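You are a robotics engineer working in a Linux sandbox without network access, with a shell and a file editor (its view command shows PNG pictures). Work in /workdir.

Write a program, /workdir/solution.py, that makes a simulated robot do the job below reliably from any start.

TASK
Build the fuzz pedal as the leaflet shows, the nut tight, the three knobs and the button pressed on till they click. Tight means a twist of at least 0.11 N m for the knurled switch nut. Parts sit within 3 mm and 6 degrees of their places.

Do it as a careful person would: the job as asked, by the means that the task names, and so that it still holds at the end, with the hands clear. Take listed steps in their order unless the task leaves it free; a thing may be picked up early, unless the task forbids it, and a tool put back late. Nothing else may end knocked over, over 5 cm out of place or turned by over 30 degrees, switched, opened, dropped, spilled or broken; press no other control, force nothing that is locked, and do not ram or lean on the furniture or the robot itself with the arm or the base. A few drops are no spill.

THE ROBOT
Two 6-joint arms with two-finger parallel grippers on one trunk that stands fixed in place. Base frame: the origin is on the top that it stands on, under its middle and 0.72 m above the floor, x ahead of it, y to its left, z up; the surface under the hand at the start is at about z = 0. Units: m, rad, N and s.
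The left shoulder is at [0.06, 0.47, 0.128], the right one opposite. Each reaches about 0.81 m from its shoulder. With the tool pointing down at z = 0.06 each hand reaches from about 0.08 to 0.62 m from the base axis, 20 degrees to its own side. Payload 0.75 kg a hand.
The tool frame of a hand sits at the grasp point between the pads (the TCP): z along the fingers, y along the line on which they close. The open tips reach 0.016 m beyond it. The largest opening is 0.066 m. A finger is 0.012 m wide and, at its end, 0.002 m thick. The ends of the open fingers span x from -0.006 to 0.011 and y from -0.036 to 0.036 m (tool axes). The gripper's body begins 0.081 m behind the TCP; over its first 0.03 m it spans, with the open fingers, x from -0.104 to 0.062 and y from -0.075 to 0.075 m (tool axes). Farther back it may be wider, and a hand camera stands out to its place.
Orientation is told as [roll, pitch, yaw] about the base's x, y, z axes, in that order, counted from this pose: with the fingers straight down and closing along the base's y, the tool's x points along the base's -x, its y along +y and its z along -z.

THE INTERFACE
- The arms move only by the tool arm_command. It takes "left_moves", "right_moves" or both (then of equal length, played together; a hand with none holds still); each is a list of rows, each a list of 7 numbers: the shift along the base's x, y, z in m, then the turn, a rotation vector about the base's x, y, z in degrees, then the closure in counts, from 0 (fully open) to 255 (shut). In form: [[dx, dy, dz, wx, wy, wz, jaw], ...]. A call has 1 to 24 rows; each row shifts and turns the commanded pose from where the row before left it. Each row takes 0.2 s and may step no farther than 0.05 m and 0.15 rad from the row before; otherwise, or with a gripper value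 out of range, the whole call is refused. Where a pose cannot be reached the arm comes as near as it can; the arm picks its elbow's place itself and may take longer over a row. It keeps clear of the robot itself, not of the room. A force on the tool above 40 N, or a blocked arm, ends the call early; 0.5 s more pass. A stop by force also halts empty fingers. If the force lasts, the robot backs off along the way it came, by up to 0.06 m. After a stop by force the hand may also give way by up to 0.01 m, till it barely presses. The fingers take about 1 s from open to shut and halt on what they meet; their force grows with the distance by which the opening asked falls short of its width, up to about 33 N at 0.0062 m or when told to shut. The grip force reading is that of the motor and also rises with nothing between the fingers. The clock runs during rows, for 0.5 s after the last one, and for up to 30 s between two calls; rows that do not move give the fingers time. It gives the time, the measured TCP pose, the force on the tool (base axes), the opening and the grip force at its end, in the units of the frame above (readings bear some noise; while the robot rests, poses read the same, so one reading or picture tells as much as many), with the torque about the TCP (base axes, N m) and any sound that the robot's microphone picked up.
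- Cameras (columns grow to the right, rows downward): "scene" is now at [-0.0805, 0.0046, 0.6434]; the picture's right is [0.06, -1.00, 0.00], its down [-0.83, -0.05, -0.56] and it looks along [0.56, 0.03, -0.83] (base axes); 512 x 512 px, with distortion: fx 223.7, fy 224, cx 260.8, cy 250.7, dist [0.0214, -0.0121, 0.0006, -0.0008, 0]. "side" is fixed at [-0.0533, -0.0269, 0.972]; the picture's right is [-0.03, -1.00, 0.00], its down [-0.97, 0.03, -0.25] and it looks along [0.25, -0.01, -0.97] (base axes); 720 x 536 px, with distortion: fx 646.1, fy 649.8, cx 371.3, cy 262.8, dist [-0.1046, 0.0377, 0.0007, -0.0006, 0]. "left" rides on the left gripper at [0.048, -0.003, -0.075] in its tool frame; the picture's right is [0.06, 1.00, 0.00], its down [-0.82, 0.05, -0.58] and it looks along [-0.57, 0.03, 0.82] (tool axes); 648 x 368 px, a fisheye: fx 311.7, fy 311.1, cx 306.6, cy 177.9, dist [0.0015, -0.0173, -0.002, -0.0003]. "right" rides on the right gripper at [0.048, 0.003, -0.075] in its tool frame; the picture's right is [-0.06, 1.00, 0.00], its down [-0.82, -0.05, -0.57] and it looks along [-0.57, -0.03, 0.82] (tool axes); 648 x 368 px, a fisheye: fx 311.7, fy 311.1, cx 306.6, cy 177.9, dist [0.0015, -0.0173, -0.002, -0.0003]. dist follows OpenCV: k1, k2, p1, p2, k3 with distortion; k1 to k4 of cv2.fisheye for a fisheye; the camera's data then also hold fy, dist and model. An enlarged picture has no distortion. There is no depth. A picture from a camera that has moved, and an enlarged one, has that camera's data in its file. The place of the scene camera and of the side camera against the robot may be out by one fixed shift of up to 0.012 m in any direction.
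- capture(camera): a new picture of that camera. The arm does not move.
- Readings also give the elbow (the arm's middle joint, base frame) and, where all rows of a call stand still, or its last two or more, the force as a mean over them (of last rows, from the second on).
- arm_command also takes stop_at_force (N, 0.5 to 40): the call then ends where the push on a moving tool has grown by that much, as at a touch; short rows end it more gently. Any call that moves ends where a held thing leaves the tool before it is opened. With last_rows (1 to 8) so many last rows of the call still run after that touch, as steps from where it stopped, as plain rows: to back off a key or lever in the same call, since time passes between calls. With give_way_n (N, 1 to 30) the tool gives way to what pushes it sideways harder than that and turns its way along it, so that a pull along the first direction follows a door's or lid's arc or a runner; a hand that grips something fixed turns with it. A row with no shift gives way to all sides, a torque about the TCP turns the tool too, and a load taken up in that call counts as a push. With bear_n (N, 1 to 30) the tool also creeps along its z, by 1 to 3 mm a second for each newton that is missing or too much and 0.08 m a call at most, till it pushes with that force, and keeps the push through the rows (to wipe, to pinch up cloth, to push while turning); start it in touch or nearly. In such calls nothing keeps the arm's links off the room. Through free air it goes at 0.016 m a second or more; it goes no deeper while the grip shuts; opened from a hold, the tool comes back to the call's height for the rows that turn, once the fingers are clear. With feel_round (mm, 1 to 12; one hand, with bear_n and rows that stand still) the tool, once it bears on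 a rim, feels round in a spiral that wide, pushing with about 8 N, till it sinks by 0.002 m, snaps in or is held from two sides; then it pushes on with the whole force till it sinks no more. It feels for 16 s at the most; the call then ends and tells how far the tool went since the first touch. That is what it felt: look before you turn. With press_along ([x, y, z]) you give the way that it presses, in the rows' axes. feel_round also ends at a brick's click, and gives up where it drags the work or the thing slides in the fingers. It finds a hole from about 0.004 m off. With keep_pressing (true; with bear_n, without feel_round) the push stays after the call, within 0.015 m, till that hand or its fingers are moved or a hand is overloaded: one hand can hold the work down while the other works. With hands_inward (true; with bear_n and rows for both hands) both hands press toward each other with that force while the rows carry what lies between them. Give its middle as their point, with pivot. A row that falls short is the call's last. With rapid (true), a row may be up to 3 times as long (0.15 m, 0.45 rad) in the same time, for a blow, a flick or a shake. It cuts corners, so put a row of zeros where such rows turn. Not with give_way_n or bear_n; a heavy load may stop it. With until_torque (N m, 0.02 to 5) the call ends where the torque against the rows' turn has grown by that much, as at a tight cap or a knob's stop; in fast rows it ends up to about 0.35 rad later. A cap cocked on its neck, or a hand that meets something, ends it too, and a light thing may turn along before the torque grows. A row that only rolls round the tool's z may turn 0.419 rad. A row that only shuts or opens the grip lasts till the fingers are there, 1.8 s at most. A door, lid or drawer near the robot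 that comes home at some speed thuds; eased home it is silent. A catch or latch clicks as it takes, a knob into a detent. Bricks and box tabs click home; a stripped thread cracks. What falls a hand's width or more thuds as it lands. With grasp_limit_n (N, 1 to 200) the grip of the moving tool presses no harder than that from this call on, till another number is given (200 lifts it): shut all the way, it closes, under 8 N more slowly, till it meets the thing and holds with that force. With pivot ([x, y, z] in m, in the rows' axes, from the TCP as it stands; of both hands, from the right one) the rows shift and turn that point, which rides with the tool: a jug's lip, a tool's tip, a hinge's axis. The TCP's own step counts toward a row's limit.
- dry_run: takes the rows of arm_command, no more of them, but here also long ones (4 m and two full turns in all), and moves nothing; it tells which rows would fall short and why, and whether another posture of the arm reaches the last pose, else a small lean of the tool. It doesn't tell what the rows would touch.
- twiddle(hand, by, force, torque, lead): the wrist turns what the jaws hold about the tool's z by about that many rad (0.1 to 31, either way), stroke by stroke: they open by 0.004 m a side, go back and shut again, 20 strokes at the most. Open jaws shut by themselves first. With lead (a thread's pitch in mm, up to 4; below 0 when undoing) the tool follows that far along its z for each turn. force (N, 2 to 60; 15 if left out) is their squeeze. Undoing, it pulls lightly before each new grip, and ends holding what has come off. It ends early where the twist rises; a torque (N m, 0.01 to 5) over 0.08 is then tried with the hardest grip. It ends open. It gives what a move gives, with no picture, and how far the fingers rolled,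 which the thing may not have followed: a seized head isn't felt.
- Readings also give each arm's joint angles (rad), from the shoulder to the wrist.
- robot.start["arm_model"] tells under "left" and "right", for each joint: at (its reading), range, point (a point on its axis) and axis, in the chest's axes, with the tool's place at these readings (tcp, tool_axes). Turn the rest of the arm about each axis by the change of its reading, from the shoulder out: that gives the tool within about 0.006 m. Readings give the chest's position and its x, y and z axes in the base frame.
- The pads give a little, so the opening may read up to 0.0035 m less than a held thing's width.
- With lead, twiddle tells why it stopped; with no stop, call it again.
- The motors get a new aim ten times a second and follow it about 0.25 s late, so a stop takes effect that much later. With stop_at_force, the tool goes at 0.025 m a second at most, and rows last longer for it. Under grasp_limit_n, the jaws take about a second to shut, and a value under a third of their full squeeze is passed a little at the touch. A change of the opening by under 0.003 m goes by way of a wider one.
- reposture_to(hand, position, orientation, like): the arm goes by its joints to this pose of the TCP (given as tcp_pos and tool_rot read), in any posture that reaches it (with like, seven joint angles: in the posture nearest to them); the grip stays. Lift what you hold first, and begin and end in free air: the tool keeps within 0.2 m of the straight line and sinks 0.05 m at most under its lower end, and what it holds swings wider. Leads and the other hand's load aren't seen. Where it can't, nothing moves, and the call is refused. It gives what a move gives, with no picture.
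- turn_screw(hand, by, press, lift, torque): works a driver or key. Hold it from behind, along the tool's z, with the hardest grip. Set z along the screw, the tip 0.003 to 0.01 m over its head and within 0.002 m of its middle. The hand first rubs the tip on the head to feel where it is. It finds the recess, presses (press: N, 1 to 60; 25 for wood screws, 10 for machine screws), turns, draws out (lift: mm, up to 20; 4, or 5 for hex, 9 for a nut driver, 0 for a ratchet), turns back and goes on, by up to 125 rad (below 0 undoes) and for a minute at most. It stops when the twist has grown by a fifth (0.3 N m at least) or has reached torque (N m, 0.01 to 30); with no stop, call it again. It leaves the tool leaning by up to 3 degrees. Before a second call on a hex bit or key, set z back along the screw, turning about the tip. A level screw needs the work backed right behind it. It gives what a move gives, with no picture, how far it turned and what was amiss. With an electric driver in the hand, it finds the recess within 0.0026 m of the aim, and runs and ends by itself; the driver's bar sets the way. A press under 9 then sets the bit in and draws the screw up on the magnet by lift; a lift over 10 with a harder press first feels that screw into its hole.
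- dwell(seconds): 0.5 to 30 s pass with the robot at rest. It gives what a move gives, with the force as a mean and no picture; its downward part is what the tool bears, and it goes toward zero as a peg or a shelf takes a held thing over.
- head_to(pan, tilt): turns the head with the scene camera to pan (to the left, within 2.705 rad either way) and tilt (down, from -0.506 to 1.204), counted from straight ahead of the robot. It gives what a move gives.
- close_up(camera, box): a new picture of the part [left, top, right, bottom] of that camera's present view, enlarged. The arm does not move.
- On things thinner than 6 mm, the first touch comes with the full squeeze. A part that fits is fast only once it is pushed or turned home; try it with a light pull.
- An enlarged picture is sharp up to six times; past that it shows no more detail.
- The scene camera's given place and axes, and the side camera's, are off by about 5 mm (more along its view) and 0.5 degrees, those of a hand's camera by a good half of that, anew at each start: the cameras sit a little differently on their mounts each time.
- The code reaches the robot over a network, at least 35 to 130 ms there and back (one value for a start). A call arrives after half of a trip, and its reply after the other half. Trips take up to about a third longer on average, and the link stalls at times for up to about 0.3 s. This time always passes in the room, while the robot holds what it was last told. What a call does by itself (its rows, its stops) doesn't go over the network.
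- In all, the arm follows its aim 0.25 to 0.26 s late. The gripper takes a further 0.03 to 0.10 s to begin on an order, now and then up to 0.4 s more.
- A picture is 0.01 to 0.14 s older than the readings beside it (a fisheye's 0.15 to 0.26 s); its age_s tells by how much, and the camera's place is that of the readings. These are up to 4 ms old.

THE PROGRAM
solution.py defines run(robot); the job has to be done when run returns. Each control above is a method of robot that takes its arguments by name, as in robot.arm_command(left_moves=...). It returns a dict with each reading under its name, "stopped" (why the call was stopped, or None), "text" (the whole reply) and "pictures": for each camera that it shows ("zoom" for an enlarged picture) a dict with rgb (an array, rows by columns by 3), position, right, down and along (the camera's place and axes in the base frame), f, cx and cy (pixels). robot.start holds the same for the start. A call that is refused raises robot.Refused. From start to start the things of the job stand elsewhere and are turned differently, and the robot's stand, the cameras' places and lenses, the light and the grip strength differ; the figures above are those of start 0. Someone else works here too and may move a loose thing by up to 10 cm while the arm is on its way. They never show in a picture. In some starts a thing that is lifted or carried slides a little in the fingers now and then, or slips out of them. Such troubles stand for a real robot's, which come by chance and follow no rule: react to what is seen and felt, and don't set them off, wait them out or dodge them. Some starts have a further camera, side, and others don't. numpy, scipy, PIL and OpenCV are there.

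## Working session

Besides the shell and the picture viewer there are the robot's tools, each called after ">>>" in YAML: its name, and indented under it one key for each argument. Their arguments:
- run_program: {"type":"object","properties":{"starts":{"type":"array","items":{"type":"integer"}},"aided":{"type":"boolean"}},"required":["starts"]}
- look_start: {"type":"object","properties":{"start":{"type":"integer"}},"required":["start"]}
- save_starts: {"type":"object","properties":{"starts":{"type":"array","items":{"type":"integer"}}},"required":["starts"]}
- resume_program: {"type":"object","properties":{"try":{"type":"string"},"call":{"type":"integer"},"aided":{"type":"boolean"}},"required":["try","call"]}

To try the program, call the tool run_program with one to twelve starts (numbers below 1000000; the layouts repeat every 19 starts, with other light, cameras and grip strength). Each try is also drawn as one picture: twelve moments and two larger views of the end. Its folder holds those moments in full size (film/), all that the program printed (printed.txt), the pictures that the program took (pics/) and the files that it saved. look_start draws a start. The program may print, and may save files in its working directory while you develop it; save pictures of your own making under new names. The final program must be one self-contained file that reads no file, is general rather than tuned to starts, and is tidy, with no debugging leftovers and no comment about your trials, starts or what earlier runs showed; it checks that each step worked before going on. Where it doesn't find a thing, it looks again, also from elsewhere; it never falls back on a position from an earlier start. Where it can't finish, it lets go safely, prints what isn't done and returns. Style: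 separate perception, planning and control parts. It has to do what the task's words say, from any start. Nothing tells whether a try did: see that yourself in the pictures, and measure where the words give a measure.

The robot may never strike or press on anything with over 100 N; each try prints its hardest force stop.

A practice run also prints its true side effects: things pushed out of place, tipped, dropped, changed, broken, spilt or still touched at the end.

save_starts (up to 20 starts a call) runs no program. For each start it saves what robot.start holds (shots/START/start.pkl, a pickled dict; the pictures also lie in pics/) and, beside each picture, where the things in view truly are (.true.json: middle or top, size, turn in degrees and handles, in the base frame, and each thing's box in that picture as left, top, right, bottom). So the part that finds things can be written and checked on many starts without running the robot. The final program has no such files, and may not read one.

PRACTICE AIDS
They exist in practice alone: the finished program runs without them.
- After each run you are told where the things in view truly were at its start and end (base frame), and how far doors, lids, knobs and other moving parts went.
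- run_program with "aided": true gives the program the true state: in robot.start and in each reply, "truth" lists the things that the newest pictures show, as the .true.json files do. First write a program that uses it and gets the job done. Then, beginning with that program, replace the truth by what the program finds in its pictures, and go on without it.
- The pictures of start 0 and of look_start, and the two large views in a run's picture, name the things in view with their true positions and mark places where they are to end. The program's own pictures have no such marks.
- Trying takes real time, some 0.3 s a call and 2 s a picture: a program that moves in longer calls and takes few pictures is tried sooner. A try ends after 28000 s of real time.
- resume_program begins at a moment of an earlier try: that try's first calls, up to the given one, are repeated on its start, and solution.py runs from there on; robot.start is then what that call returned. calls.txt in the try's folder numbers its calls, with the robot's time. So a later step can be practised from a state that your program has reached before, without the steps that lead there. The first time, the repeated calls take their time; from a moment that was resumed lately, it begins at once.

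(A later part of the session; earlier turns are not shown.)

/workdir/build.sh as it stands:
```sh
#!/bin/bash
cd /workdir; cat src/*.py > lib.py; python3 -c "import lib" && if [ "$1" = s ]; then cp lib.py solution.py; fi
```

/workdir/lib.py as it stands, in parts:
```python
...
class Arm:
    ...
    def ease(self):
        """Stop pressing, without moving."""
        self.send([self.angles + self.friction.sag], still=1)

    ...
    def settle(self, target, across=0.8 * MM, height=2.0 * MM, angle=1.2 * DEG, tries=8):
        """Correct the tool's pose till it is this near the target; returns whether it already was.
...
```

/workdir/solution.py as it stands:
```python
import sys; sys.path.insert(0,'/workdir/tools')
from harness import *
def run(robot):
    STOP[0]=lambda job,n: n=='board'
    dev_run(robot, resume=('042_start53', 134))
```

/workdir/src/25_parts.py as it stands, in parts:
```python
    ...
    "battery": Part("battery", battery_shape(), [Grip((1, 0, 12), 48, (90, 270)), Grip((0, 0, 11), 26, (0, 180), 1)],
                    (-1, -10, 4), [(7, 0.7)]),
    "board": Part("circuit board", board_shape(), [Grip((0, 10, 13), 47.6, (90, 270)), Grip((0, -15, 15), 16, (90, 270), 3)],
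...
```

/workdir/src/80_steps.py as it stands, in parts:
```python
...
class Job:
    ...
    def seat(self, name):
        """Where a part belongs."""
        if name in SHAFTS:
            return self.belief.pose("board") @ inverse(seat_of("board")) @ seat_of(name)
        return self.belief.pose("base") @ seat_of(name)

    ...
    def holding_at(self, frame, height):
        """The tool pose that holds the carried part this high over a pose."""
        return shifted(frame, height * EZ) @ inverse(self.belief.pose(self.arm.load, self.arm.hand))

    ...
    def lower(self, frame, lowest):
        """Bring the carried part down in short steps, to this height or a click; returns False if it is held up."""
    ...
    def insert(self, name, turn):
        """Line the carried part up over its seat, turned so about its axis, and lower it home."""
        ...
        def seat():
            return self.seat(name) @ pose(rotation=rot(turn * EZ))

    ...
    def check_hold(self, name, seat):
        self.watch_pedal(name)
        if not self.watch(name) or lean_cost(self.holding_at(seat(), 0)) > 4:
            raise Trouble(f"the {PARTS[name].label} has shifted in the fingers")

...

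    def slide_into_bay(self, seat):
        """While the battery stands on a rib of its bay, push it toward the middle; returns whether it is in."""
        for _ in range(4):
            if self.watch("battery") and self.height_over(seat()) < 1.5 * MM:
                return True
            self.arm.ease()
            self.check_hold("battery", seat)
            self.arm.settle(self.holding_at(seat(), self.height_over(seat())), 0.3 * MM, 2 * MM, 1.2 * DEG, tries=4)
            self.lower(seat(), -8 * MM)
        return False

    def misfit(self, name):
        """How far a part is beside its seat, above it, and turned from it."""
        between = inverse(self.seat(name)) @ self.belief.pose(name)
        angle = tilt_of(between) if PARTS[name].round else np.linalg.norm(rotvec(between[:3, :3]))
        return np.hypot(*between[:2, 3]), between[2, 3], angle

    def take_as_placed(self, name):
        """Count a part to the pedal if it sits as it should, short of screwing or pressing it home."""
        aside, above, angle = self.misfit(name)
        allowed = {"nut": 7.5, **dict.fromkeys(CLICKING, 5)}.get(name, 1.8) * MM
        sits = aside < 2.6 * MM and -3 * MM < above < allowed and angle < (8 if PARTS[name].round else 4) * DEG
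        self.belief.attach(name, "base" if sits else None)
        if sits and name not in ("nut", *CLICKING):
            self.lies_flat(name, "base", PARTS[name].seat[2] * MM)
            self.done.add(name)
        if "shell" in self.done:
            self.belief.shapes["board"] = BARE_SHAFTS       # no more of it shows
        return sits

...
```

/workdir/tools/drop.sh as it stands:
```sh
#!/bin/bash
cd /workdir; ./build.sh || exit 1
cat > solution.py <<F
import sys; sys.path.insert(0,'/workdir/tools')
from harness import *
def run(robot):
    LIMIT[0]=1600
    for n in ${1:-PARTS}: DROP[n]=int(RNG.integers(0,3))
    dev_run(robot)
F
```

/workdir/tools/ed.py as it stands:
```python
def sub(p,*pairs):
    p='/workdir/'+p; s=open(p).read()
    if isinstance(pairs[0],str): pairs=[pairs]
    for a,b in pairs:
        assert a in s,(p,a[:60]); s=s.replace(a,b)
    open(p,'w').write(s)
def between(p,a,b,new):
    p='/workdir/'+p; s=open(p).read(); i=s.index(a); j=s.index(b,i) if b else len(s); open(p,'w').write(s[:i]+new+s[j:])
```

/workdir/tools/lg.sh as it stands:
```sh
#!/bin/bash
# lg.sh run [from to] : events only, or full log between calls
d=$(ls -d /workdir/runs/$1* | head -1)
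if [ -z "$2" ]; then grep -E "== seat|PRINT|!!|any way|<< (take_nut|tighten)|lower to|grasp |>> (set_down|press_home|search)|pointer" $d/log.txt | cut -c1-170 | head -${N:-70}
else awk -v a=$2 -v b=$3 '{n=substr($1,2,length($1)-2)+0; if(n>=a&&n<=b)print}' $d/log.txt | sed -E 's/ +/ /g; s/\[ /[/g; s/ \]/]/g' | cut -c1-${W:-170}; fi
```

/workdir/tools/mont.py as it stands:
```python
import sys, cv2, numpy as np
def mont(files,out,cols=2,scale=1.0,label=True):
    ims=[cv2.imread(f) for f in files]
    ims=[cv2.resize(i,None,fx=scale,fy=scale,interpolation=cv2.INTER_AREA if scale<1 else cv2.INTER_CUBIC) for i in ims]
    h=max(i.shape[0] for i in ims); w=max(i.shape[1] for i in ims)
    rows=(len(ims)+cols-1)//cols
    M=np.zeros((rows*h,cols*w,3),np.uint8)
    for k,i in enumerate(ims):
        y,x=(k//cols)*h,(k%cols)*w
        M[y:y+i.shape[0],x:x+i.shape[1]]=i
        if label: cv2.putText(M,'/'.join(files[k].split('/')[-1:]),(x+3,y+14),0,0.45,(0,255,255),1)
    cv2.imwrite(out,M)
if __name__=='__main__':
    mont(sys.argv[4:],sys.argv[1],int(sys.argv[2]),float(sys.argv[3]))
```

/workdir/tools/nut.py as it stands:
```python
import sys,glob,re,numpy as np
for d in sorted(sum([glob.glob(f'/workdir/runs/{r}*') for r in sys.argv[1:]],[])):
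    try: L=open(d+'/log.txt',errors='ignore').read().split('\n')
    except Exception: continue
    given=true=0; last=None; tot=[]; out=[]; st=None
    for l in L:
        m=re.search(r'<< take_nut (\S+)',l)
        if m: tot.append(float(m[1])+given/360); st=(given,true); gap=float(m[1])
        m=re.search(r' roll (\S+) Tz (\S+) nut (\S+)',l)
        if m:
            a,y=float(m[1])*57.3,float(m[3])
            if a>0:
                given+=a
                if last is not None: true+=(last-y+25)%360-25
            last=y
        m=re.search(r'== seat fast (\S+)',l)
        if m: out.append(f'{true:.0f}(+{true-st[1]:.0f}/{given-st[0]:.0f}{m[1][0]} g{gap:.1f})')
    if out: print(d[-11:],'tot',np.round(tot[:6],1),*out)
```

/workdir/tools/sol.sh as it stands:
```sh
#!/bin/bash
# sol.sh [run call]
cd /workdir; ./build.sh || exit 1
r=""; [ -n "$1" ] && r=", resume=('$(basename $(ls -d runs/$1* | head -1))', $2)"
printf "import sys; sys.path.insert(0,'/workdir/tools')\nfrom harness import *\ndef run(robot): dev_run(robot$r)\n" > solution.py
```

```bash
cd /workdir && for p in battery board shell washer; do echo $p; grep -ah "== seat $p" runs/04[012]*/log.txt | sed -E 's/.*clicked [A-Za-z]+ //; s/ +/ /g; s/\[ /[/g' | cut -c1-100 | awk '{printf "%s | ", $0; if(NR%2==0)print ""}'; echo; done
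```

```text
battery
[-0.9 -0.8 -0.4 0. -0. 0.2] true [-1.2 -1. 1.5 0. 0. 0. ] tilt 0 True | [-1. 0.9 -0.6 0. -0. 0.1] true [-0.2 0.6 1.5 0. 0. 0. ] tilt 0 True | 
[1.4 0.4 -0.5 0.1 -0. -0. ] true [0.7 1.1 1.5 0. 0. 0. ] tilt 0 True | [-0.8 -0.1 -0.5 0.1 0. -0. ] true [-0.7 1. 1.5 0. 0. 0. ] tilt 0 True | 
[1.3 -2.9 1. -9. 0.1 -0.9] true [1. -1. 3.5 0. 0. -1. ] tilt 9 False | [0.4 0.9 -0.4 -0.2 0. 0.2] true [1. 1. 1.5 0. 0. 1. ] tilt 0 True | 
[-1. -1.1 -0.5 -0. 0. 0.3] true [-1.4 -1.3 1.5 0. 0. 1. ] tilt 0 True | [-1.3 6.5 2.4 11.1 -0.1 0.4] true [-1.1 3.7 3.5 0. 0. 0. ] tilt 11 False | 
[1.3 0.9 -0.4 -0.1 -0.1 -0. ] true [0.9 0.2 1.5 0. 0. 0. ] tilt 0 True | [-1.2 0.5 -0.2 0.4 0.3 -0. ] true [-1.2 1. 1.5 0. 0. 0. ] tilt 0 True | 
[-3.1 -0.5 1.2 0.9 5.4 0.6] true [-2. -0. 2.5 0. 0. 1. ] tilt 5 False | [-3.4 0.2 1.1 1.1 5.7 0.8] true [-2. -0. 2.5 0. 0. 1. ] tilt 5 False | 
[-1.1 0.2 -0.6 0.1 0. 0.3] true [-1. 1. 1.5 0. 0. 0. ] tilt 0 True | [-0.2 1.1 -0.4 0.6 -0.1 -0.7] true [0. 1. 1.5 0. 0. 0. ] tilt 0 True | 
[-1.3 0.5 0. 0.8 0.3 -0.1] true [-1.2 0. 1.5 0. 0. 0. ] tilt 0 True | [-3.6 -0.4 1.3 0.8 5.3 0.1] true [-3. -0. 3.5 0. 0. 1. ] tilt 5 False | 
[-0.3 -3.4 0.7 -9.3 -0.2 1.7] true [0. -1. 3.5 0. 0. 2. ] tilt 10 False | [0.4 0.4 -0.7 0.1 0.1 -0.1] true [-0. 1. 1.5 0. 0. 0. ] tilt 0 True | 
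[-1.1 0.6 -0.3 -0. 0. -0.1] true [-1.2 0.2 1.5 0. 0. 0. ] tilt 0 True | [-0.3 -0.1 -0.4 0. -0. 0.2] true [0.5 0.6 1.5 0. 0. 0. ] tilt 0 True | 
[-0.6 1. -0.4 -0. -0. -0.3] true [-0.8 0. 1.5 0. 0. 0. ] tilt 0 True | [1.1 0.3 -0.2 -0.4 0.1 0.4] true [1.2 0. 1.5 0. 0. 1. ] tilt 0 True | 

board
[-0.7 -0.3 -0.1 -0.2 -0.2 0.1] true [0. -1. 1. 0. 0. 0.] tilt 0 True | [-0.5 -0.4 -0.1 -0.1 0. 0.1] true [-0.1 1.1 1. 0. 0. 0. ] tilt 0 True | 
[-0. -3.9 1.2 -0.5 1.5 0.6] true [-1.4 -0.5 1. 0. 0. 0. ] tilt 0 False | [-0.4 -0.5 -0.2 -0.1 0.1 0.1] true [-1.4 -0.5 1. 0. 0. 0. ] tilt 0 True | 
[-0.4 -0.3 0. -0.1 -0.1 0. ] true [-0. 0. 1. 0. 0. -1.] tilt 0 True | [-0. 0.5 0. 0. 0.1 0.1] true [0. 0. 1. 0. 0. 0.] tilt 0 True | 
[-0.6 -0.4 0.2 -0. 0.1 0.1] true [-0.4 -1.3 1. 0. 0. 0. ] tilt 0 True | [0.1 -0.5 -0.3 -0.2 0. -0. ] true [0.5 0. 1. 0. 0. 0. ] tilt 0 True | 
[-0.5 0. -0. -0.1 0. 0.3] true [-0.5 0. 1. 0. 0. 0. ] tilt 0 True | [-0.5 -0.1 0. -0.1 -0.1 0.2] true [-1. 0. 1. 0. 0. 0.] tilt 0 True | 
[-0.3 -0. 1.8 -0.2 0.3 -0.2] true [0. 1. 1. 0. 0. 0.] tilt 0 False | [0.3 -0.1 0. -0. -0.1 -0.1] true [-0.5 0. 1. 0. 0. 0. ] tilt 0 True | 
[0.1 -0.3 -0.1 -0. -0.1 0.1] true [-0.5 0. 1. 0. 0. 0. ] tilt 0 True | [-0.6 -0.5 0.1 -0.1 0. -0. ] true [-0.8 -0.3 1. 0. 0. 0. ] tilt 0 True | 
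[0.5 -0. 0.2 0.1 0. 0.2] true [-0.5 0. 1. 0. 0. 1. ] tilt 0 True | [-0.2 0.9 0.2 -0.1 -0. -0.2] true [-0.2 0.5 1. 0. 0. 0. ] tilt 0 True | 
[0.2 -0.3 0.1 0.1 0.1 -0.1] true [0.5 0. 1. 0. 0. 0. ] tilt 0 True | 
shell
[-0.4 -0.2 -0.4 -0.2 -0. 0.1] true [0. 1. 0.5 0. 0. 0. ] tilt 0 True | [-1.6 1.2 -0.2 0.1 -0.1 3.7] true [-0.8 0.6 0.5 0. 0. 2. ] tilt 0 True | 
[-1.4 0.3 -0.4 0.1 0.3 0.4] true [0.9 0.5 0.5 0. 0. 0. ] tilt 0 True | [0.5 -0.8 -0.6 0. -0.1 0.2] true [0. 0. 0.5 0. 0. 1. ] tilt 0 True | 
[0.2 -0.8 -0.2 -0.2 -0. -0.1] true [0. -1. 0.5 0. 0. 0. ] tilt 0 True | [0.7 0. -0.6 -0.1 -0. -0.4] true [0.9 0.5 0.5 0. 0. 0. ] tilt 0 True | 
[0.5 1. -0.4 0.1 0.1 0.1] true [0.9 0.5 0.5 0. 0. 0. ] tilt 0 True | [-0.3 -1.1 -0.4 -0.1 0. 0.1] true [0. 0. 0.5 0. 0. 0. ] tilt 0 True | 
[-0.4 -0.6 -0.5 -0.1 -0. 0. ] true [0. 0. 0.5 0. 0. 0. ] tilt 0 True | [-0.5 0.8 -0.2 0.1 -0. -0.2] true [0. 1. 0.5 0. 0. 0. ] tilt 0 True | 
[-0.2 -0.9 -0.4 -0.1 -0. -0.1] true [-1. 0. 0.5 0. 0. 0. ] tilt 0 True | [-0.4 -1. -0.5 -0.2 -0. -0.1] true [0. 0. 0.5 0. 0. 0. ] tilt 0 True | 
[-0.2 0.5 -0.3 0.1 -0. -0.1] true [0. 0. 0.5 0. 0. 0. ] tilt 0 True | [0.4 1.1 -0.1 0.1 0. -0.1] true [0.5 0.9 0.5 0. 0. 0. ] tilt 0 True | 
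[-0.1 0.7 -0.2 -0. -0.1 0.5] true [-0.5 0.8 0.5 0. 0. 0. ] tilt 0 True | [0.4 0.4 -0.6 0.2 0.2 0.2] true [0. 0. 0.5 0. 0. 1. ] tilt 0 True | 

washer
[-1. 0.3 0.1 0. -0.1 -90. ] true [-0.7 0. 1. 0. 0. -176. ] tilt 0 True | [-0.5 0.6 0.1 0. 0.1 -119.8] true [-1.7 -0.1 1. 0. 0. 148. ] tilt 0 True | 
[-0.9 0.4 0.1 0. -0. -105.1] true [-1. -0.1 1. 0. 0. 160. ] tilt 0 True | [-0.2 -0. 0.2 -0. -0.1 -60.1] true [0. -0.1 1. 0. 0. -143. ] tilt 0 True | 
[-0.1 0.5 0.1 -0. -0. -0.2] true [0. 0. 1. 0. 0. -99.] tilt 0 True | [0.4 -0.4 -0.3 0. 0.2 15. ] true [0.9 -1.3 1. 0. 0. -71. ] tilt 0 True | 
[-0.2 -0.1 0.2 0.1 0. 134.9] true [-1. -0.4 1. 0. 0. 44. ] tilt 0 True | [0.2 -0.4 0.1 -0. -0.1 14.8] true [0.3 -0. 1. 0. 0. -77. ] tilt 0 True | 
[-0.2 0.2 0.1 -0.1 -0. 30.1] true [0.7 0. 1. 0. 0. -61. ] tilt 0 True | [0.3 1.2 0.1 0.1 0.1 150.1] true [1. 1. 1. 0. 0. 57.] tilt 0 True | 
[-0.6 -0.4 0.2 -0. -0.1 -75. ] true [-0.7 0. 1. 0. 0. -159. ] tilt 0 True | [-0.3 0.1 0.1 0. -0.1 -89.6] true [1. 0. 1. 0. 0. -174.] tilt 0 True | 
[0.1 0.3 0.4 0.2 -0. 75.3] true [0.1 0.4 1. 0. 0. 0. ] tilt 0 True | [-0.3 0.1 9.6 8.3 -34.4 -90.3] true [-0.5 0.1 10. 0. 0. -50. ] tilt 32 False | 
[0.3 0.2 0.2 -0. -0. 164.9] true [0.1 0.1 1. 0. 0. -138. ] tilt 0 True | [-0.5 0. 0.1 -0. 0.1 149.9] true [-0.3 -0.1 1. 0. 0. 79. ] tilt 0 True | 
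[0. -0.3 0.1 0. -0. 0.3] true [0.7 -1. 1. 0. 0. -93. ] tilt 0 True | 
```

```bash
cd /workdir && python3 - <<'E'
import sys; sys.path.insert(0,'/workdir/tools')
from ed import *
S='src/80_steps.py'
between(S,'    def slide_into_bay(self','    def misfit(self','''    def slide_into_bay(self, seat):
        """Push the battery toward the middle of its bay till it is off the ribs and well centred; returns whether it is."""
        for _ in range(4):
            self.arm.ease()
            self.check_hold("battery", seat)
            aside, above, _ = self.misfit("battery")
            if aside < 1.6 * MM and above < 1.5 * MM:
                return True
            self.arm.settle(self.holding_at(seat(), above), 0.4 * MM, 2 * MM, 1.2 * DEG, tries=4)
            self.lower(seat(), 0.0)
        return False

''')
sub(S,'sits = aside < 2.6 * MM and','sits = aside < (2.0 if name == "battery" else 2.6) * MM and')
sub('src/25_parts.py','(-1, -10, 4), [(7, 0.7)]','(-0.6, -10, 4), [(7, 0.7)]')
E
tools/drop.sh "['button','washer','red']"; cat solution.py
```

```text
import sys; sys.path.insert(0,'/workdir/tools')
from harness import *
def run(robot):
    LIMIT[0]=1600
    for n in ['button','washer','red']: DROP[n]=int(RNG.integers(0,3))
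    dev_run(robot)
```

```bash
cd /workdir && tools/sol.sh; cat solution.py
```

```text
import sys; sys.path.insert(0,'/workdir/tools')
from harness import *
def run(robot): dev_run(robot)
```

>>> run_program:
  starts: [51,56,53,54,68,71]
  aided: true

```text
start 51: the program ran to its end; ended at 908 s after 665 calls; force stops 0; side effects: none; picture: runs/044_start51/film.png
truly, at the start (base frame, m): pedal base middle [0.389, -0.106, 0.029], turned -169.0 degrees; block battery middle [0.093, 0.039, 0.009], turned 11.0 degrees; circuit board middle [0.333, 0.199, 0.025], turned 100.0 degrees; pedal shell middle [0.2, 0.36, 0.022], turned 178.0 degrees; nylon washer middle [0.21, -0.07, 0.017], turned -90.0 degrees; knurled switch nut middle [0.309, 0.077, 0.004], turned -133.0 degrees; footswitch button middle [0.073, 0.099, 0.006], turned -158.0 degrees; blue pedal knob middle [0.123, 0.161, 0.008], turned 29.0 degrees; red pedal knob middle [0.3, -0.258, 0.008], turned -31.0 degrees; cream pedal knob middle [0.256, 0.078, 0.008], turned 91.0 degrees; boom microphone middle [0.43, -0.12, 0.287], turned 90.0 degrees; pedal leaflet middle [0.554, 0.03, 0.133], turned -90.0 degrees; knob board middle [0.24, -0.125, 0.008], turned -90.0 degrees; case board middle [0.255, 0.28, 0.008], turned -90.0 degrees; pickup leaflet middle [0.554, 0.455, 0.133], turned -90.0 degrees
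truly, at the end (base frame, m): pedal base middle [0.215, 0.02, 0.029], turned -99.0 degrees; block battery middle [0.205, 0.021, 0.014], turned -99.0 degrees; circuit board middle [0.245, 0.016, 0.028], turned -100.0 degrees; pedal shell middle [0.216, 0.02, 0.019], turned -100.0 degrees; nylon washer middle [0.176, 0.026, 0.035], turned -52.0 degrees; knurled switch nut middle [0.177, 0.026, 0.04], turned 26.0 degrees; footswitch button middle [0.177, 0.026, 0.056], turned -171.0 degrees; blue pedal knob middle [0.231, 0.018, 0.043], turned -99.0 degrees; red pedal knob middle [0.257, 0.03, 0.043], turned -99.0 degrees; cream pedal knob middle [0.252, -0.002, 0.043], turned -98.0 degrees; case board middle [0.255, 0.28, 0.008], turned -90.0 degrees; pickup leaflet middle [0.554, 0.455, 0.133], turned -90.0 degrees; boom microphone middle [0.43, -0.12, 0.287], turned 90.0 degrees; knob board middle [0.24, -0.125, 0.008], turned -90.0 degrees
[111] the battery cannot be taken as it seems to lie
[665] the pedal is built
calls 665 t 908 real 1558

start 56: the program ran to its end; ended at 905 s after 657 calls; force stops 0; side effects: none; picture: runs/044_start56/film.png
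truly, at the start (base frame, m): pedal base middle [0.344, -0.047, 0.029], turned -14.0 degrees; block battery middle [0.391, 0.081, 0.009], turned -37.0 degrees; circuit board middle [0.371, 0.182, 0.021], turned 172.0 degrees; pedal shell middle [0.301, 0.281, 0.022], turned -67.0 degrees; nylon washer middle [0.21, -0.17, 0.017], turned -90.0 degrees; knurled switch nut middle [0.183, -0.131, 0.008], turned 73.0 degrees; footswitch button middle [0.267, 0.025, 0.006], turned -67.0 degrees; blue pedal knob middle [0.224, 0.017, 0.008], turned 120.0 degrees; red pedal knob middle [0.327, -0.133, 0.008], turned 171.0 degrees; cream pedal knob middle [0.199, -0.372, 0.008], turned -132.0 degrees; boom microphone middle [0.43, -0.22, 0.287], turned 90.0 degrees; case board middle [0.255, 0.18, 0.008], turned -90.0 degrees; knob board middle [0.24, -0.225, 0.008], turned -90.0 degrees; pedal leaflet middle [0.556, -0.084, 0.133], turned -90.0 degrees; pickup leaflet middle [0.554, 0.355, 0.133], turned -90.0 degrees
truly, at the end (base frame, m): pedal base middle [0.204, -0.014, 0.029], turned 58.0 degrees; block battery middle [0.213, -0.02, 0.014], turned 57.0 degrees; circuit board middle [0.179, 0.003, 0.028], turned 57.0 degrees; pedal shell middle [0.204, -0.014, 0.019], turned 57.0 degrees; nylon washer middle [0.237, -0.035, 0.035], turned 57.0 degrees; knurled switch nut middle [0.237, -0.035, 0.04], turned -82.0 degrees; footswitch button middle [0.237, -0.035, 0.056], turned -54.0 degrees; blue pedal knob middle [0.191, -0.005, 0.043], turned 59.0 degrees; red pedal knob middle [0.162, -0.005, 0.043], turned 57.0 degrees; cream pedal knob middle [0.18, 0.022, 0.043], turned 57.0 degrees; boom microphone middle [0.43, -0.22, 0.287], turned 90.0 degrees; knob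 board middle [0.24, -0.225, 0.008], turned -90.0 degrees; pickup leaflet middle [0.554, 0.355, 0.133], turned -90.0 degrees; case board middle [0.255, 0.18, 0.008], turned -90.0 degrees
[50] the base is slipping
[51] the base has left the fingers
[657] the pedal is built
calls 657 t 904 real 1586

start 53: the program ran to its end; ended at 875 s after 631 calls; force stops 0; side effects: none; picture: runs/044_start53/film.png
truly, at the start (base frame, m): pedal base middle [0.342, -0.034, 0.029], turned -94.0 degrees; block battery middle [0.17, -0.107, 0.009], turned -126.0 degrees; circuit board middle [0.255, -0.187, 0.031], turned 164.0 degrees; pedal shell middle [0.422, 0.207, 0.02], turned 74.0 degrees; nylon washer middle [0.263, -0.161, 0.017], turned -88.0 degrees; knurled switch nut middle [0.323, -0.343, 0.004], turned 16.0 degrees; footswitch button middle [0.271, -0.368, 0.006], turned -54.0 degrees; blue pedal knob middle [0.412, -0.133, 0.008], turned 14.0 degrees; red pedal knob middle [0.167, 0.018, 0.008], turned -145.0 degrees; cream pedal knob middle [0.069, -0.18, 0.008], turned 164.0 degrees; boom microphone middle [0.48, -0.22, 0.287], turned 90.0 degrees; pickup leaflet middle [0.604, 0.355, 0.133], turned -90.0 degrees; case board middle [0.306, 0.218, 0.008], turned -107.0 degrees; knob board middle [0.29, -0.225, 0.008], turned -90.0 degrees
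truly, at the end (base frame, m): pedal base middle [0.232, -0.012, 0.029], turned -70.0 degrees; block battery middle [0.223, -0.015, 0.014], turned -70.0 degrees; circuit board middle [0.261, -0.003, 0.028], turned -71.0 degrees; pedal shell middle [0.231, -0.013, 0.019], turned -72.0 degrees; nylon washer middle [0.196, -0.026, 0.035], turned 84.0 degrees; knurled switch nut middle [0.195, -0.026, 0.04], turned -47.0 degrees; footswitch button middle [0.195, -0.026, 0.056], turned -20.0 degrees; blue pedal knob middle [0.247, -0.007, 0.043], turned -71.0 degrees; red pedal knob middle [0.265, 0.016, 0.043], turned -71.0 degrees; cream pedal knob middle [0.275, -0.015, 0.043], turned -70.0 degrees; knob board middle [0.29, -0.225, 0.008], turned -90.0 degrees; case board middle [0.306, 0.218, 0.008], turned -107.0 degrees; boom microphone middle [0.48, -0.22, 0.287], turned 90.0 degrees; pickup leaflet middle [0.604, 0.355, 0.133], turned -90.0 degrees
[631] the pedal is built
calls 631 t 875 real 1469

start 54: the program ran to its end; ended at 992 s after 718 calls; force stops 0; side effects: none; picture: runs/044_start54/film.png
truly, at the start (base frame, m): pedal base middle [0.431, -0.035, 0.029], turned 87.0 degrees; block battery middle [0.263, 0.067, 0.009], turned 119.0 degrees; circuit board middle [0.186, 0.256, 0.021], turned -133.0 degrees; pedal shell middle [0.37, 0.384, 0.022], turned -47.0 degrees; nylon washer middle [0.26, -0.07, 0.017], turned -90.0 degrees; knurled switch nut middle [0.268, 0.122, 0.004], turned 1.0 degrees; footswitch button middle [0.207, 0.093, 0.006], turned -164.0 degrees; blue pedal knob middle [0.1, 0.055, 0.008], turned 102.0 degrees; red pedal knob middle [0.114, -0.11, 0.008], turned 129.0 degrees; cream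 pedal knob middle [0.28, -0.127, 0.016], turned 0.0 degrees; boom microphone middle [0.48, -0.12, 0.287], turned 90.0 degrees; knob board middle [0.29, -0.125, 0.008], turned -90.0 degrees; case board middle [0.312, 0.297, 0.008], turned -100.0 degrees; pedal leaflet middle [0.604, 0.03, 0.133], turned -90.0 degrees; pickup leaflet middle [0.604, 0.455, 0.133], turned -90.0 degrees
truly, at the end (base frame, m): pedal base middle [0.17, 0.009, 0.029], turned 140.0 degrees; block battery middle [0.176, 0.016, 0.014], turned 140.0 degrees; circuit board middle [0.15, -0.014, 0.028], turned 140.0 degrees; pedal shell middle [0.17, 0.009, 0.019], turned 138.0 degrees; nylon washer middle [0.196, 0.038, 0.035], turned 135.0 degrees; knurled switch nut middle [0.196, 0.038, 0.04], turned -120.0 degrees; footswitch button middle [0.196, 0.038, 0.056], turned -142.0 degrees; blue pedal knob middle [0.159, -0.004, 0.043], turned 139.0 degrees; red pedal knob middle [0.156, -0.032, 0.043], turned 141.0 degrees; cream pedal knob middle [0.132, -0.012, 0.043], turned 140.0 degrees; case board middle [0.312, 0.297, 0.008], turned -100.0 degrees; pickup leaflet middle [0.604, 0.455, 0.133], turned -90.0 degrees; knob board middle [0.29, -0.125, 0.008], turned -90.0 degrees; boom microphone middle [0.48, -0.12, 0.287], turned 90.0 degrees
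[107] the circuit board is not where it was seen
[131] the left hand was stopped in row 7 (left hand): the held thing left the tool
[132] the circuit board has left the fingers
[185] the left hand was stopped in row 7 (left hand): the held thing left the tool
[186] the shell has left the fingers
[648] the button does not lie as it seemed to
[718] the pedal is built
calls 718 t 992 real 1713

start 68: the program ran to its end; ended at 1020 s after 745 calls; force stops 0; side effects: none; picture: runs/044_start68/film.png
truly, at the start (base frame, m): pedal base middle [0.383, -0.111, 0.029], turned -92.0 degrees; block battery middle [0.371, -0.009, 0.009], turned -164.0 degrees; circuit board middle [0.216, 0.059, 0.017], turned -46.0 degrees; pedal shell middle [0.263, 0.38, 0.02], turned -86.0 degrees; nylon washer middle [0.21, -0.12, 0.017], turned -90.0 degrees; knurled switch nut middle [0.191, -0.312, 0.004], turned 54.0 degrees; footswitch button middle [0.185, -0.269, 0.01], turned -3.0 degrees; blue pedal knob middle [0.114, 0.045, 0.008], turned -180.0 degrees; red pedal knob middle [0.386, -0.276, 0.008], turned 155.0 degrees; cream pedal knob middle [0.374, -0.203, 0.008], turned -161.0 degrees; boom microphone middle [0.43, -0.17, 0.287], turned 90.0 degrees; knob board middle [0.24, -0.175, 0.008], turned -90.0 degrees; pedal leaflet middle [0.554, -0.02, 0.133], turned -90.0 degrees; case board middle [0.251, 0.259, 0.008], turned -97.0 degrees
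truly, at the end (base frame, m): pedal base middle [0.238, -0.024, 0.029], turned -71.0 degrees; block battery middle [0.228, -0.027, 0.014], turned -71.0 degrees; circuit board middle [0.266, -0.015, 0.028], turned -73.0 degrees; pedal shell middle [0.237, -0.025, 0.019], turned -73.0 degrees; nylon washer middle [0.201, -0.037, 0.035], turned -71.0 degrees; knurled switch nut middle [0.201, -0.036, 0.04], turned -40.0 degrees; footswitch button middle [0.201, -0.036, 0.056], turned -91.0 degrees; blue pedal knob middle [0.253, -0.019, 0.043], turned -72.0 degrees; red pedal knob middle [0.271, 0.004, 0.043], turned -73.0 degrees; cream pedal knob middle [0.28, -0.027, 0.043], turned -73.0 degrees; case board middle [0.251, 0.259, 0.008], turned -97.0 degrees; pickup leaflet middle [0.554, 0.405, 0.133], turned -90.0 degrees; boom microphone middle [0.43, -0.17, 0.287], turned 90.0 degrees; knob board middle [0.24, -0.175, 0.008], turned -90.0 degrees
[237] the washer does not sit right; taking it up again
[745] the pedal is built
calls 745 t 1020 real 1765

start 71: the program ran to its end; ended at 1347 s after 865 calls; force stops 0; side effects: none; picture: runs/044_start71/film.png
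truly, at the start (base frame, m): pedal base middle [0.14, 0.016, 0.029], turned 93.0 degrees; block battery middle [0.35, 0.147, 0.009], turned -118.0 degrees; circuit board middle [0.325, -0.066, 0.017], turned -62.0 degrees; pedal shell middle [0.132, 0.202, 0.022], turned -23.0 degrees; nylon washer middle [0.15, -0.12, 0.017], turned -86.0 degrees; knurled switch nut middle [0.292, -0.214, 0.004], turned 29.0 degrees; footswitch button middle [0.141, -0.191, 0.014], turned 42.0 degrees; blue pedal knob middle [0.086, -0.053, 0.008], turned -82.0 degrees; red pedal knob middle [0.223, 0.099, 0.008], turned 120.0 degrees; cream pedal knob middle [0.114, -0.288, 0.008], turned 163.0 degrees; boom microphone middle [0.38, -0.17, 0.287], turned 90.0 degrees; pedal leaflet middle [0.504, -0.02, 0.133], turned -90.0 degrees; case board middle [0.205, 0.23, 0.008], turned -90.0 degrees; knob board middle [0.184, -0.173, 0.008], turned -86.0 degrees; pickup leaflet middle [0.504, 0.405, 0.133], turned -90.0 degrees
truly, at the end (base frame, m): pedal base middle [0.196, 0.007, 0.029], turned 109.0 degrees; block battery middle [0.206, 0.01, 0.014], turned 109.0 degrees; circuit board middle [0.167, -0.003, 0.028], turned 107.0 degrees; pedal shell middle [0.196, 0.007, 0.019], turned 107.0 degrees; nylon washer middle [0.232, 0.018, 0.035], turned 96.0 degrees; knurled switch nut middle [0.232, 0.019, 0.04], turned -110.0 degrees; footswitch button middle [0.232, 0.019, 0.056], turned -63.0 degrees; blue pedal knob middle [0.18, 0.002, 0.043], turned 108.0 degrees; red pedal knob middle [0.162, -0.021, 0.043], turned 107.0 degrees; cream pedal knob middle [0.153, 0.01, 0.043], turned 108.0 degrees; pickup leaflet middle [0.504, 0.405, 0.133], turned -90.0 degrees; boom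 microphone middle [0.38, -0.17, 0.287], turned 90.0 degrees; case board middle [0.205, 0.23, 0.008], turned -90.0 degrees; knob board middle [0.184, -0.174, 0.008], turned -86.0 degrees
[651] the button does not sit right; taking it up again
[656] the button is not where it was seen
[687] the button is nowhere to be seen
[702] the button cannot be taken as it seems to lie
[766] the button cannot be taken as it seems to lie
[780] the button cannot be taken as it seems to lie
[795] the button cannot be taken as it seems to lie
[865] the pedal is built
calls 865 t 1347 real 2209
```

```bash
cd /workdir; python3 tools/nut.py 044; for d in runs/044*; do grep -ac "heard: snap" $d/log.txt; done | tr '\n' ' '; echo; W=175 tools/lg.sh 044_start71 615 705 | grep -vE "fit (left|right) " | cut -c1-175 | head -120
```

```text
044_start51 tot [5.3 5.5 5.5 5.7 5.6 5.6] 2072(+230/241F g0.5) 2216(+144/155F g-0.1) 2220(+4/34T g-0.4) 2225(+5/34T g-0.8) 2248(+23/52T g-0.7)
044_start53 tot [5.6 5.8 5.9 5.6 5.8 5.6] 2085(+250/241F g0.5) 2161(+76/69T g-0.1) 2211(+50/52T g-0.1) 2216(+5/34T g-0.4) 2219(+3/34T g-0.4) 2219(+0/34T g-0.3)
044_start54 tot [5.4 5.6 5.8 5.9 5.7 6. ] 2075(+225/241F g0.6) 2253(+178/206F g-0.0) 2253(+0/52T g-0.4) 2254(+1/34T g-0.6) 2253(+-1/52T g-0.4)
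044_start56 tot [5.8 5.9 5.8 5.9 5.7 5.8] 1912(+76/86T g0.6) 2037(+125/138F g0.5) 2237(+200/206F g0.1) 2239(+2/34T g-0.2) 2256(+17/34T g-0.3) 2270(+14/52T g-0.3)
044_start68 tot [6.4 6.1 6.3 6.  6.  6. ] 1982(+139/138F g0.9) 2071(+89/86T g0.4) 2182(+111/120F g0.1) 2197(+15/34T g-0.2) 2215(+18/34T g-0.4) 2223(+8/34T g-0.3) 2237(+14/52T g-0.4) 2254(+17/34T g-0.4)
044_start71 tot [5.4 5.6 5.5 5.6 5.8 5.9] 2095(+249/241F g0.9) 2233(+138/155F g1.3) 2250(+17/52T g0.9) 2267(+17/52T g0.2) 2270(+3/34T g-0.3)
4 4 4 4 4 4 
[615] t=887 r 5 [2.4 -1.5 -7.6] p [142.9 -185.3 42.6] F [0.2, 2.1, 6.0] Tz -0.06 w 38.1 0.1 
[616] t=889 r 6 [-1. 0.5 -15.6] p [143.2 -185.2 27.] F [0.7, 2.2, 6.3] Tz -0.07 w 38.1 0.1 
[617] fit button 0.80 100 chi 0 f1497 innov [-0.3 -0.5 0.4 0. -0.1 -0.] sd [0.9 1.5 0.9 1.5 1.5 6.6] 0.2s
[618] t=891 r 3 [-0.2 -0.7 -1.9] p [143. -186. 24.4] F [0.5, 2.1, 6.1] Tz -0.05 w 38.1 0.0 
[619] t=892 r 1 [0. 0. 0.] p [142.4 -185.7 24.1] F [-1.1, -3.8, 2.7] Tz -0.02 w 23.1 33.2 
[620] t=894 r 7 [0.8 4. 49.1] p [142.3 -187.2 64.2] F [-0.2, 0.8, -9.7] Tz 0.04 w 23.1 33.3 
[620] == step button t=894
[620] >> deliver button
[621] fit button 0.65 71 chi 0 f1506 innov [-0.1 0.5 -0.1 -0.2 0.3 0.] sd [1.2 1.3 1.2 3.4 3.4 7.4] 0.3s
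[621] >> insert button
[622] t=900 r 19 [88. 203.6 28.8] p [230.5 19.8 95.4] F [-6.4, -19.1, -2.6] Tz -0.05 w 23.1 33.0 
[623] fit shell 0.45 56 chi 31 f557 innov [0.9 0.4 -0.6 1.1 -1.9 -1.3] sd [2. 1.8 1. 0.3 0.3 1.1] 0.3s
[624] fit shell 0.72 90 chi 154 f477 innov [1.4 0.4 2. 0.6 -5.3 0.1] sd [6.2 6.2 1. 0.3 0.3 6.] 0.5s
[625] fit shell 0.77 83 chi 3 f499 innov [2. 0.5 2.4 0.8 -6.9 0.] sd [4.4 4.3 4.1 4. 4. 4.] 0.9s
[626] fit button 0.70 76 chi 0 f1720 innov [-0. 0. 0. 0.2 0.1 0.] sd [0.5 0.5 0.6 1.5 1.5 7.6] 0.2s
[627] t=904 r 6 [1. -4. -6.4] p [232.2 16.4 77.7] F [6.9, 20.1, -0.3] Tz 0.03 w 23.1 32.7 
[627] lower from [0.7 0.1 8.5 0.6 0.7 0.]
[627] lower to 13.0 [0.7 0.1 8.5 0.6 0.7 0.]
[628] fit shell 0.71 105 chi 43 f507 innov [-0.1 0. 1.2 0.9 -4.6 0.] sd [2.1 2. 1.3 0.4 0.7 1.1] 0.3s
[629] fit shell 0.70 105 chi 35 f467 innov [-0.1 -0. 1.4 0.8 -4.6 0.1] sd [6.3 6.2 1.3 0.4 0.7 6.] 0.5s
[630] fit button 0.68 75 chi 0 f1737 innov [-0. -0. 0.1 -0. 0. -0.] sd [0.5 0.5 0.6 1.5 1.5 7.7] 0.2s
[631] t=908 r 5 [2.4 -5.2 2.7] p [234.5 11.4 80.5] F [7.5, 19.0, -0.7] Tz 0.1 w 23.1 32.6 
[631] lined up button True [2.7 0.2 11.2 -0.1 -0. -0.2] true [-11.8 -1.4 14. 0. 0. 40.] tilt 10
[631] lower from [2.7 0.2 11.2 -0.1 -0. -0.2]
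[632] t=909 r 3 [-0.1 -1.1 -15.6] p [234.1 10.7 77.6] F [1.6, 4.6, 5.1] Tz 0.02 w 23.1 33.3 
[633] t=910 r 3 [1. 1.9 -1.1] p [234.2 10.6 76.7] F [-2.6, -3.0, 2.6] Tz 0.09 w 23.1 32.8 
[634] t=911 r 3 [-0.9 1.2 -1.2] p [234.6 11.2 74.9] F [-2.2, -9.7, 1.0] Tz 0.02 w 23.1 33.4 
[635] t=912 r 3 [0.3 -2.2 -3.5] p [235. 11.5 72.9] F [1.8, 5.1, 4.4] Tz 0.03 w 23.1 32.6 
[635] lower to 4.0 [1.4 -0.5 3.8 -0.4 -0.4 -0.1]
[636] fit button 0.77 85 chi 0 f1737 innov [-0. -0. 0.1 0.1 -0. 0.] sd [0.5 0.5 0.6 1.5 1.5 7.8] 0.3s
[636] lower from [-0.2 -0.7 3.7 -0.3 -0.4 -0.1]
[637] t=914 r 3 [-0.3 3. 0.8] p [235. 11.4 72.4] F [-5.0, -11.5, 1.1] Tz -0.01 w 23.1 33.1 
[638] t=916 r 3 [-0.5 -3.6 -5.6] p [235.1 11.8 72.2] F [-2.7, -6.4, 3.9] Tz -0.06 w 23.1 33.3 
[639] t=917 r 3 [-1.3 -1.1 -2.5] p [235.4 11.7 71.5] F [3.6, 5.3, 10.7] Tz 0.04 w 23.1 33.0 
[639] push 6.2
[639] lower to HELD -8.0 [1.2 -1. 2.5 -0.4 -0.4 -0.]
[640] t=920 r 10 [0. 0. 0.] {'bear_n': 12, 'press_along': [0, 0, -1]} p [238.3 8.7 55.] F [1.7, 1.5, 12.4] Tz 0.01 w 22.9 32.6 
[640] push 7.4
[641] fit button 0.76 62 chi 197 f1752 innov [1.8 0.6 1.7 7.8 -19.3 -0.1] sd [0.5 0.5 0.6 1.5 1.5 8.] 0.2s
[642] fit button 0.82 63 chi 8 f1181 innov [2. 0.4 1.7 6.8 -20.4 -0.1] sd [3. 3. 3. 8. 8. 11.2] 0.7s
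[643] t=922 r 2 [6.5 -0.7 16.6] p [238. 7.8 54.8] F [-0.8, -1.7, -4.6] Tz -0.08 w 22.9 33.4 
[644] t=923 r 1 [0. 0. 0.] p [237.9 7.4 55.] F [-1.8, -2.3, -2.8] Tz -0.03 w 29.4 0.0 
[645] t=925 r 7 [3.9 -9.6 57.] p [241.5 -2.2 103.7] F [1.1, 2.7, -7.2] Tz -0.05 w 29.4 0.2 
[646] fit shell 0.52 91 chi 72 f592 innov [-2.9 -0. 8.8 0.4 -0.6 1.7] sd [2.1 2. 1.2 0.3 0.4 1.1] 0.3s
[647] fit shell 0.74 67 chi 132 f494 innov [8.9 0.4 -12.5 0.9 3. 1.1] sd [6.3 6.2 1.2 0.3 0.4 6.] 0.4s
[648] fit shell 0.82 126 chi 7 f537 innov [2.6 -0.1 -3.2 -1.6 9.8 -0.] sd [4.4 4.4 4.2 4. 4. 4.] 0.4s
[649] fit switch 0.87 15 chi 0 f1739 innov [0.3 0.4 -0.5 0.1 0. 0.1] sd [0.9 0.8 0.6 0.2 0.2 1.] 0.1s
[650] fit button 0.64 78 chi 50 f1679 innov [-11.3 0.2 2.6 -0.2 4. -0.5] sd [1.7 1.5 1.4 1.7 1.7 11.3] 0.2s
[651] fit button 0.84 82 chi 12 f1613 innov [-11. -1.4 1.5 -9.7 2.4 -0.2] sd [3.4 3.3 3.3 8. 8. 13.8] 0.6s
[651] PRINT the button does not sit right; taking it up again
[651] == seat button clicked False [-15.4 -3.2 -13.4 -2.4 -17.8 -2.] true [-17.2 -1.6 -10. 0. 0. 41.] tilt 43 False
[651] == step button t=925
[651] >> pick button
[651] grasp button ('right', 'cost 1.5 open 38 z in part', array([-0.17, 0. , -0.98]), 'cam side', array([-0.3, 1.])) 1.4s
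[652] t=934 r 17 [-1.9 -4.9 14.1] p [243. -5.7 120.7] F [6.2, 15.1, -1.4] Tz -0.02 w 37.6 0.1 
[653] t=938 r 19 [-2.5 -4.1 7.6] p [238.4 -10.3 125.7] F [2.7, 7.4, -4.1] Tz 0.0 w 37.6 0.0 
[654] fit button 0.32 32 chi 38 f1546 innov [1.5 1.7 -0. 9.7 -2.7 -0.1] sd [1.7 1.7 1. 1.5 0.7 13.8] 0.1s
[654] >> recognise button
[655] level button 0.34 28 merit -15 tilt 1
[655] fit button 0.32 33 chi 39 f1543 innov [1.6 1.7 0.2 9.7 -2.7 -0.1] sd [1.7 1.7 1. 1.5 0.7 13.8] 0.1s
[656] any way button 0.45 tilt 64 2.8s
[656] << recognise False
[656] !! trouble Trouble('the button is not where it was seen')
[656] PRINT the button is not where it was seen
[656] >> recover
[657] t=943 r 2 [1.6 -1.2 -7.1] p [238.9 -10.3 127.3] F [0.4, 0.7, -1.5] Tz 0.0 w 37.6 0.0 
[658] t=944 r 1 [0. 0. 0.] p [239.1 -10.4 127.4] F [-0.1, 1.6, -0.7] Tz 0.01 w 45.5 0.0 
[659] t=948 r 17 [30.8 -430.8 72.] p [269.7 -440.7 204.1] F [1.0, 1.2, -7.7] Tz -0.06 w 45.5 0.1 
[667] survey base [3 1 0] battery [3 1 -2] board [5 3 9] shell [4 2 -1] washer [3 1 0] nut [4 -1 0] red [3 3 -1] cream [3 2 -1] blue [4 1 0] button MISSING 1.7s
[667] == step button t=948
[667] >> search button
[668] t=955 r 9 [-18.7 -8.7 -36.2] p [253.1 -447.8 172.9] F [8.9, 0.6, 4.9] Tz -0.04 w 45.5 0.0 
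[669] survey base [3 1 0] battery [3 1 -2] board [5 3 9] shell [4 2 -1] washer [3 1 0] nut [4 -1 0] red [3 3 -1] cream [3 2 -1] blue [4 1 0] button MISSING 0.9s
[670] t=960 r 15 [-54.8 374.8 -6.5] p [198.4 -76.7 161.9] F [-4.7, -12.0, -5.0] Tz 0.02 w 45.5 0.0 
[671] survey base [3 1 0] battery [3 1 -2] board [5 3 9] shell [4 2 -1] washer [3 1 0] nut [4 -1 0] red [3 3 -1] cream [3 2 -1] blue [4 1 0] button MISSING 0.8s
[672] t=966 r 17 [0.2 -74.1 13.2] p [198.9 -147.6 174.2] F [5.4, 12.7, 3.9] Tz -0.04 w 45.5 0.0 
[673] survey base [3 1 0] battery [3 1 -2] board [5 3 9] shell [4 2 -1] washer [3 1 0] nut [4 -1 0] red [3 3 -1] cream [3 2 -1] blue [4 1 0] button MISSING 0.9s
[674] t=971 r 9 [20.4 -100.8 -4.9] p [219.5 -247.1 172.6] F [5.5, 9.0, 2.0] Tz 0.0 w 45.5 0.1 
[675] survey base [3 1 0] battery [3 1 -2] board [5 3 9] shell [4 2 -1] washer [3 1 0] nut [4 -1 0] red [3 3 -1] cream [3 2 -1] blue [4 1 0] button MISSING 0.8s
[676] t=976 r 14 [24.8 -96.6 13.3] p [245.4 -343.5 187.8] F [8.1, 5.3, 1.9] Tz 0.01 w 45.5 0.0 
[677] t=980 r 16 [29.5 -94.4 12.] p [270.1 -438.8 197.7] F [-6.9, -0.2, -7.6] Tz -0.01 w 45.5 0.1 
[678] t=982 l 9 [-17.4 7.4 -35.2] p [245.9 455.4 174.3] F [7.4, -1.0, 3.1] Tz 0.03 w 22.9 0.1 
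[679] survey base [3 1 0] battery [3 1 -2] board [5 3 9] shell [4 2 -1] washer [3 1 0] nut [4 -1 0] red [3 3 -1] cream [3 2 -1] blue [4 1 0] button MISSING 0.8s
[680] t=987 l 10 [56.5 -201.5 -5.2] p [300.3 257.3 166.5] F [-6.0, 6.2, -4.8] Tz -0.02 w 22.9 0.1 
[681] survey base [3 1 0] battery [3 1 -2] board [5 3 9] shell [4 2 -1] washer [3 1 0] nut [4 -1 0] red [3 3 -1] cream [3 2 -1] blue [4 1 0] button MISSING 0.8s
[682] t=991 l 10 [-98.5 -169.7 3.3] p [203.3 87. 168.2] F [-3.5, 11.4, -2.6] Tz -0.04 w 22.9 0.0 
[683] survey base [3 1 0] battery [3 1 -2] board [5 3 9] shell [4 2 -1] washer [3 1 0] nut [4 -1 0] red [3 3 -1] cream [3 2 -1] blue [4 1 0] button MISSING 0.6s
[684] t=998 l 17 [0.3 72.7 5.7] p [204.4 156.3 171.5] F [5.5, -10.7, 0.7] Tz 0.03 w 22.9 0.0 
[685] survey base [3 1 0] battery [3 1 -2] board [5 3 9] shell [4 2 -1] washer [3 1 0] nut [4 -1 0] red [3 3 -1] cream [3 2 -1] blue [4 1 0] button MISSING 0.9s
[686] t=1004 l 9 [17.8 102.6 -2.4] p [221.4 259.5 172.2] F [6.0, -8.3, 0.4] Tz 0.03 w 22.9 0.0 
[687] survey base [3 1 0] battery [3 1 -2] board [5 3 9] shell [4 2 -1] washer [3 1 0] nut [4 -1 0] red [3 3 -1] cream [3 2 -1] blue [4 1 0] button MISSING 0.6s
[687] !! trouble Trouble('the button is nowhere to be seen')
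[687] PRINT the button is nowhere to be seen
[687] >> recover
[688] t=1007 l 2 [0. -1.6 -0.4] p [221.3 259.8 172.2] F [2.6, -2.8, -0.2] Tz 0.06 w 22.9 0.1 
[689] t=1008 l 1 [0. 0. 0.] p [220.9 260.4 172.6] F [-0.6, 1.1, -3.8] Tz 0.04 w 30.8 0.1 
[690] t=1011 l 14 [19.7 97.7 13.2] p [243.1 355.4 187.4] F [6.3, -6.0, 2.8] Tz -0.03 w 30.8 0.0 
[691] t=1015 l 16 [24. 90.5 14.8] p [262.9 445.9 200.6] F [-5.6, 1.0, -6.1] Tz -0.03 w 30.8 0.0 
[699] survey base [3 1 0] battery [3 1 -2] board [5 3 9] shell [4 2 -1] washer [3 1 0] nut [4 -1 0] red [3 3 -1] cream [3 2 -1] blue [4 1 0] button [7 -1 -8] 1.4s
[699] == step button t=1015
[699] >> pick button
[699] grasp button ('left', 'cost 3.3 open 38 z in part', array([0., 0., -1.]), 'cam side', array([-0.5, 0.9])) 5.9s
[700] t=1032 l 17 [-11.5 -438.9 -80.5] p [254.7 12.5 116.1] F [-5.1, 14.9, -2.1] Tz -0.04 w 38.0 0.1 
[700] >> recognise button
[701] level button 0.27 24 merit -27 tilt 2
[701] fit button 0.30 29 chi 3 f1338 innov [-5. 2.3 3.3 8.6 5.4 0.] sd [5.1 4.1 4.1 8. 8. 4.] 0.3s
[702] any way button 0.63 tilt 97 2.6s
[702] colour button button
[702] << recognise True
[702] grasp button None 0.8s
[702] !! trouble Trouble('the button cannot be taken as it seems to lie')
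[702] PRINT the button cannot be taken as it seems to lie
[702] >> recover
[703] t=1038 l 2 [0.9 1. 2.3] p [254.6 12.1 117.9] F [-5.1, 12.6, -3.3] Tz -0.03 w 38.0 0.0 
[704] t=1040 l 1 [0. 0. 0.] p [254.4 13.1 118.] F [-4.0, 8.7, -3.8] Tz -0.02 w 46.2 0.1 
[705] t=1042 l 8 [-1.5 3.9 58.1] p [254.2 14. 163.5] F [0.6, -3.0, -6.3] Tz 0.01 w 46.2 0.0 
```

```bash
cd /workdir && d=runs/044_start71; python3 tools/mont.py v/a.jpg 3 0.72 $d/ov/623.jpg $d/ov/624.jpg $d/ov/625.jpg $d/ov/628.jpg $d/ov/629.jpg $d/ov/648.jpg
```

```text
(no output)
```

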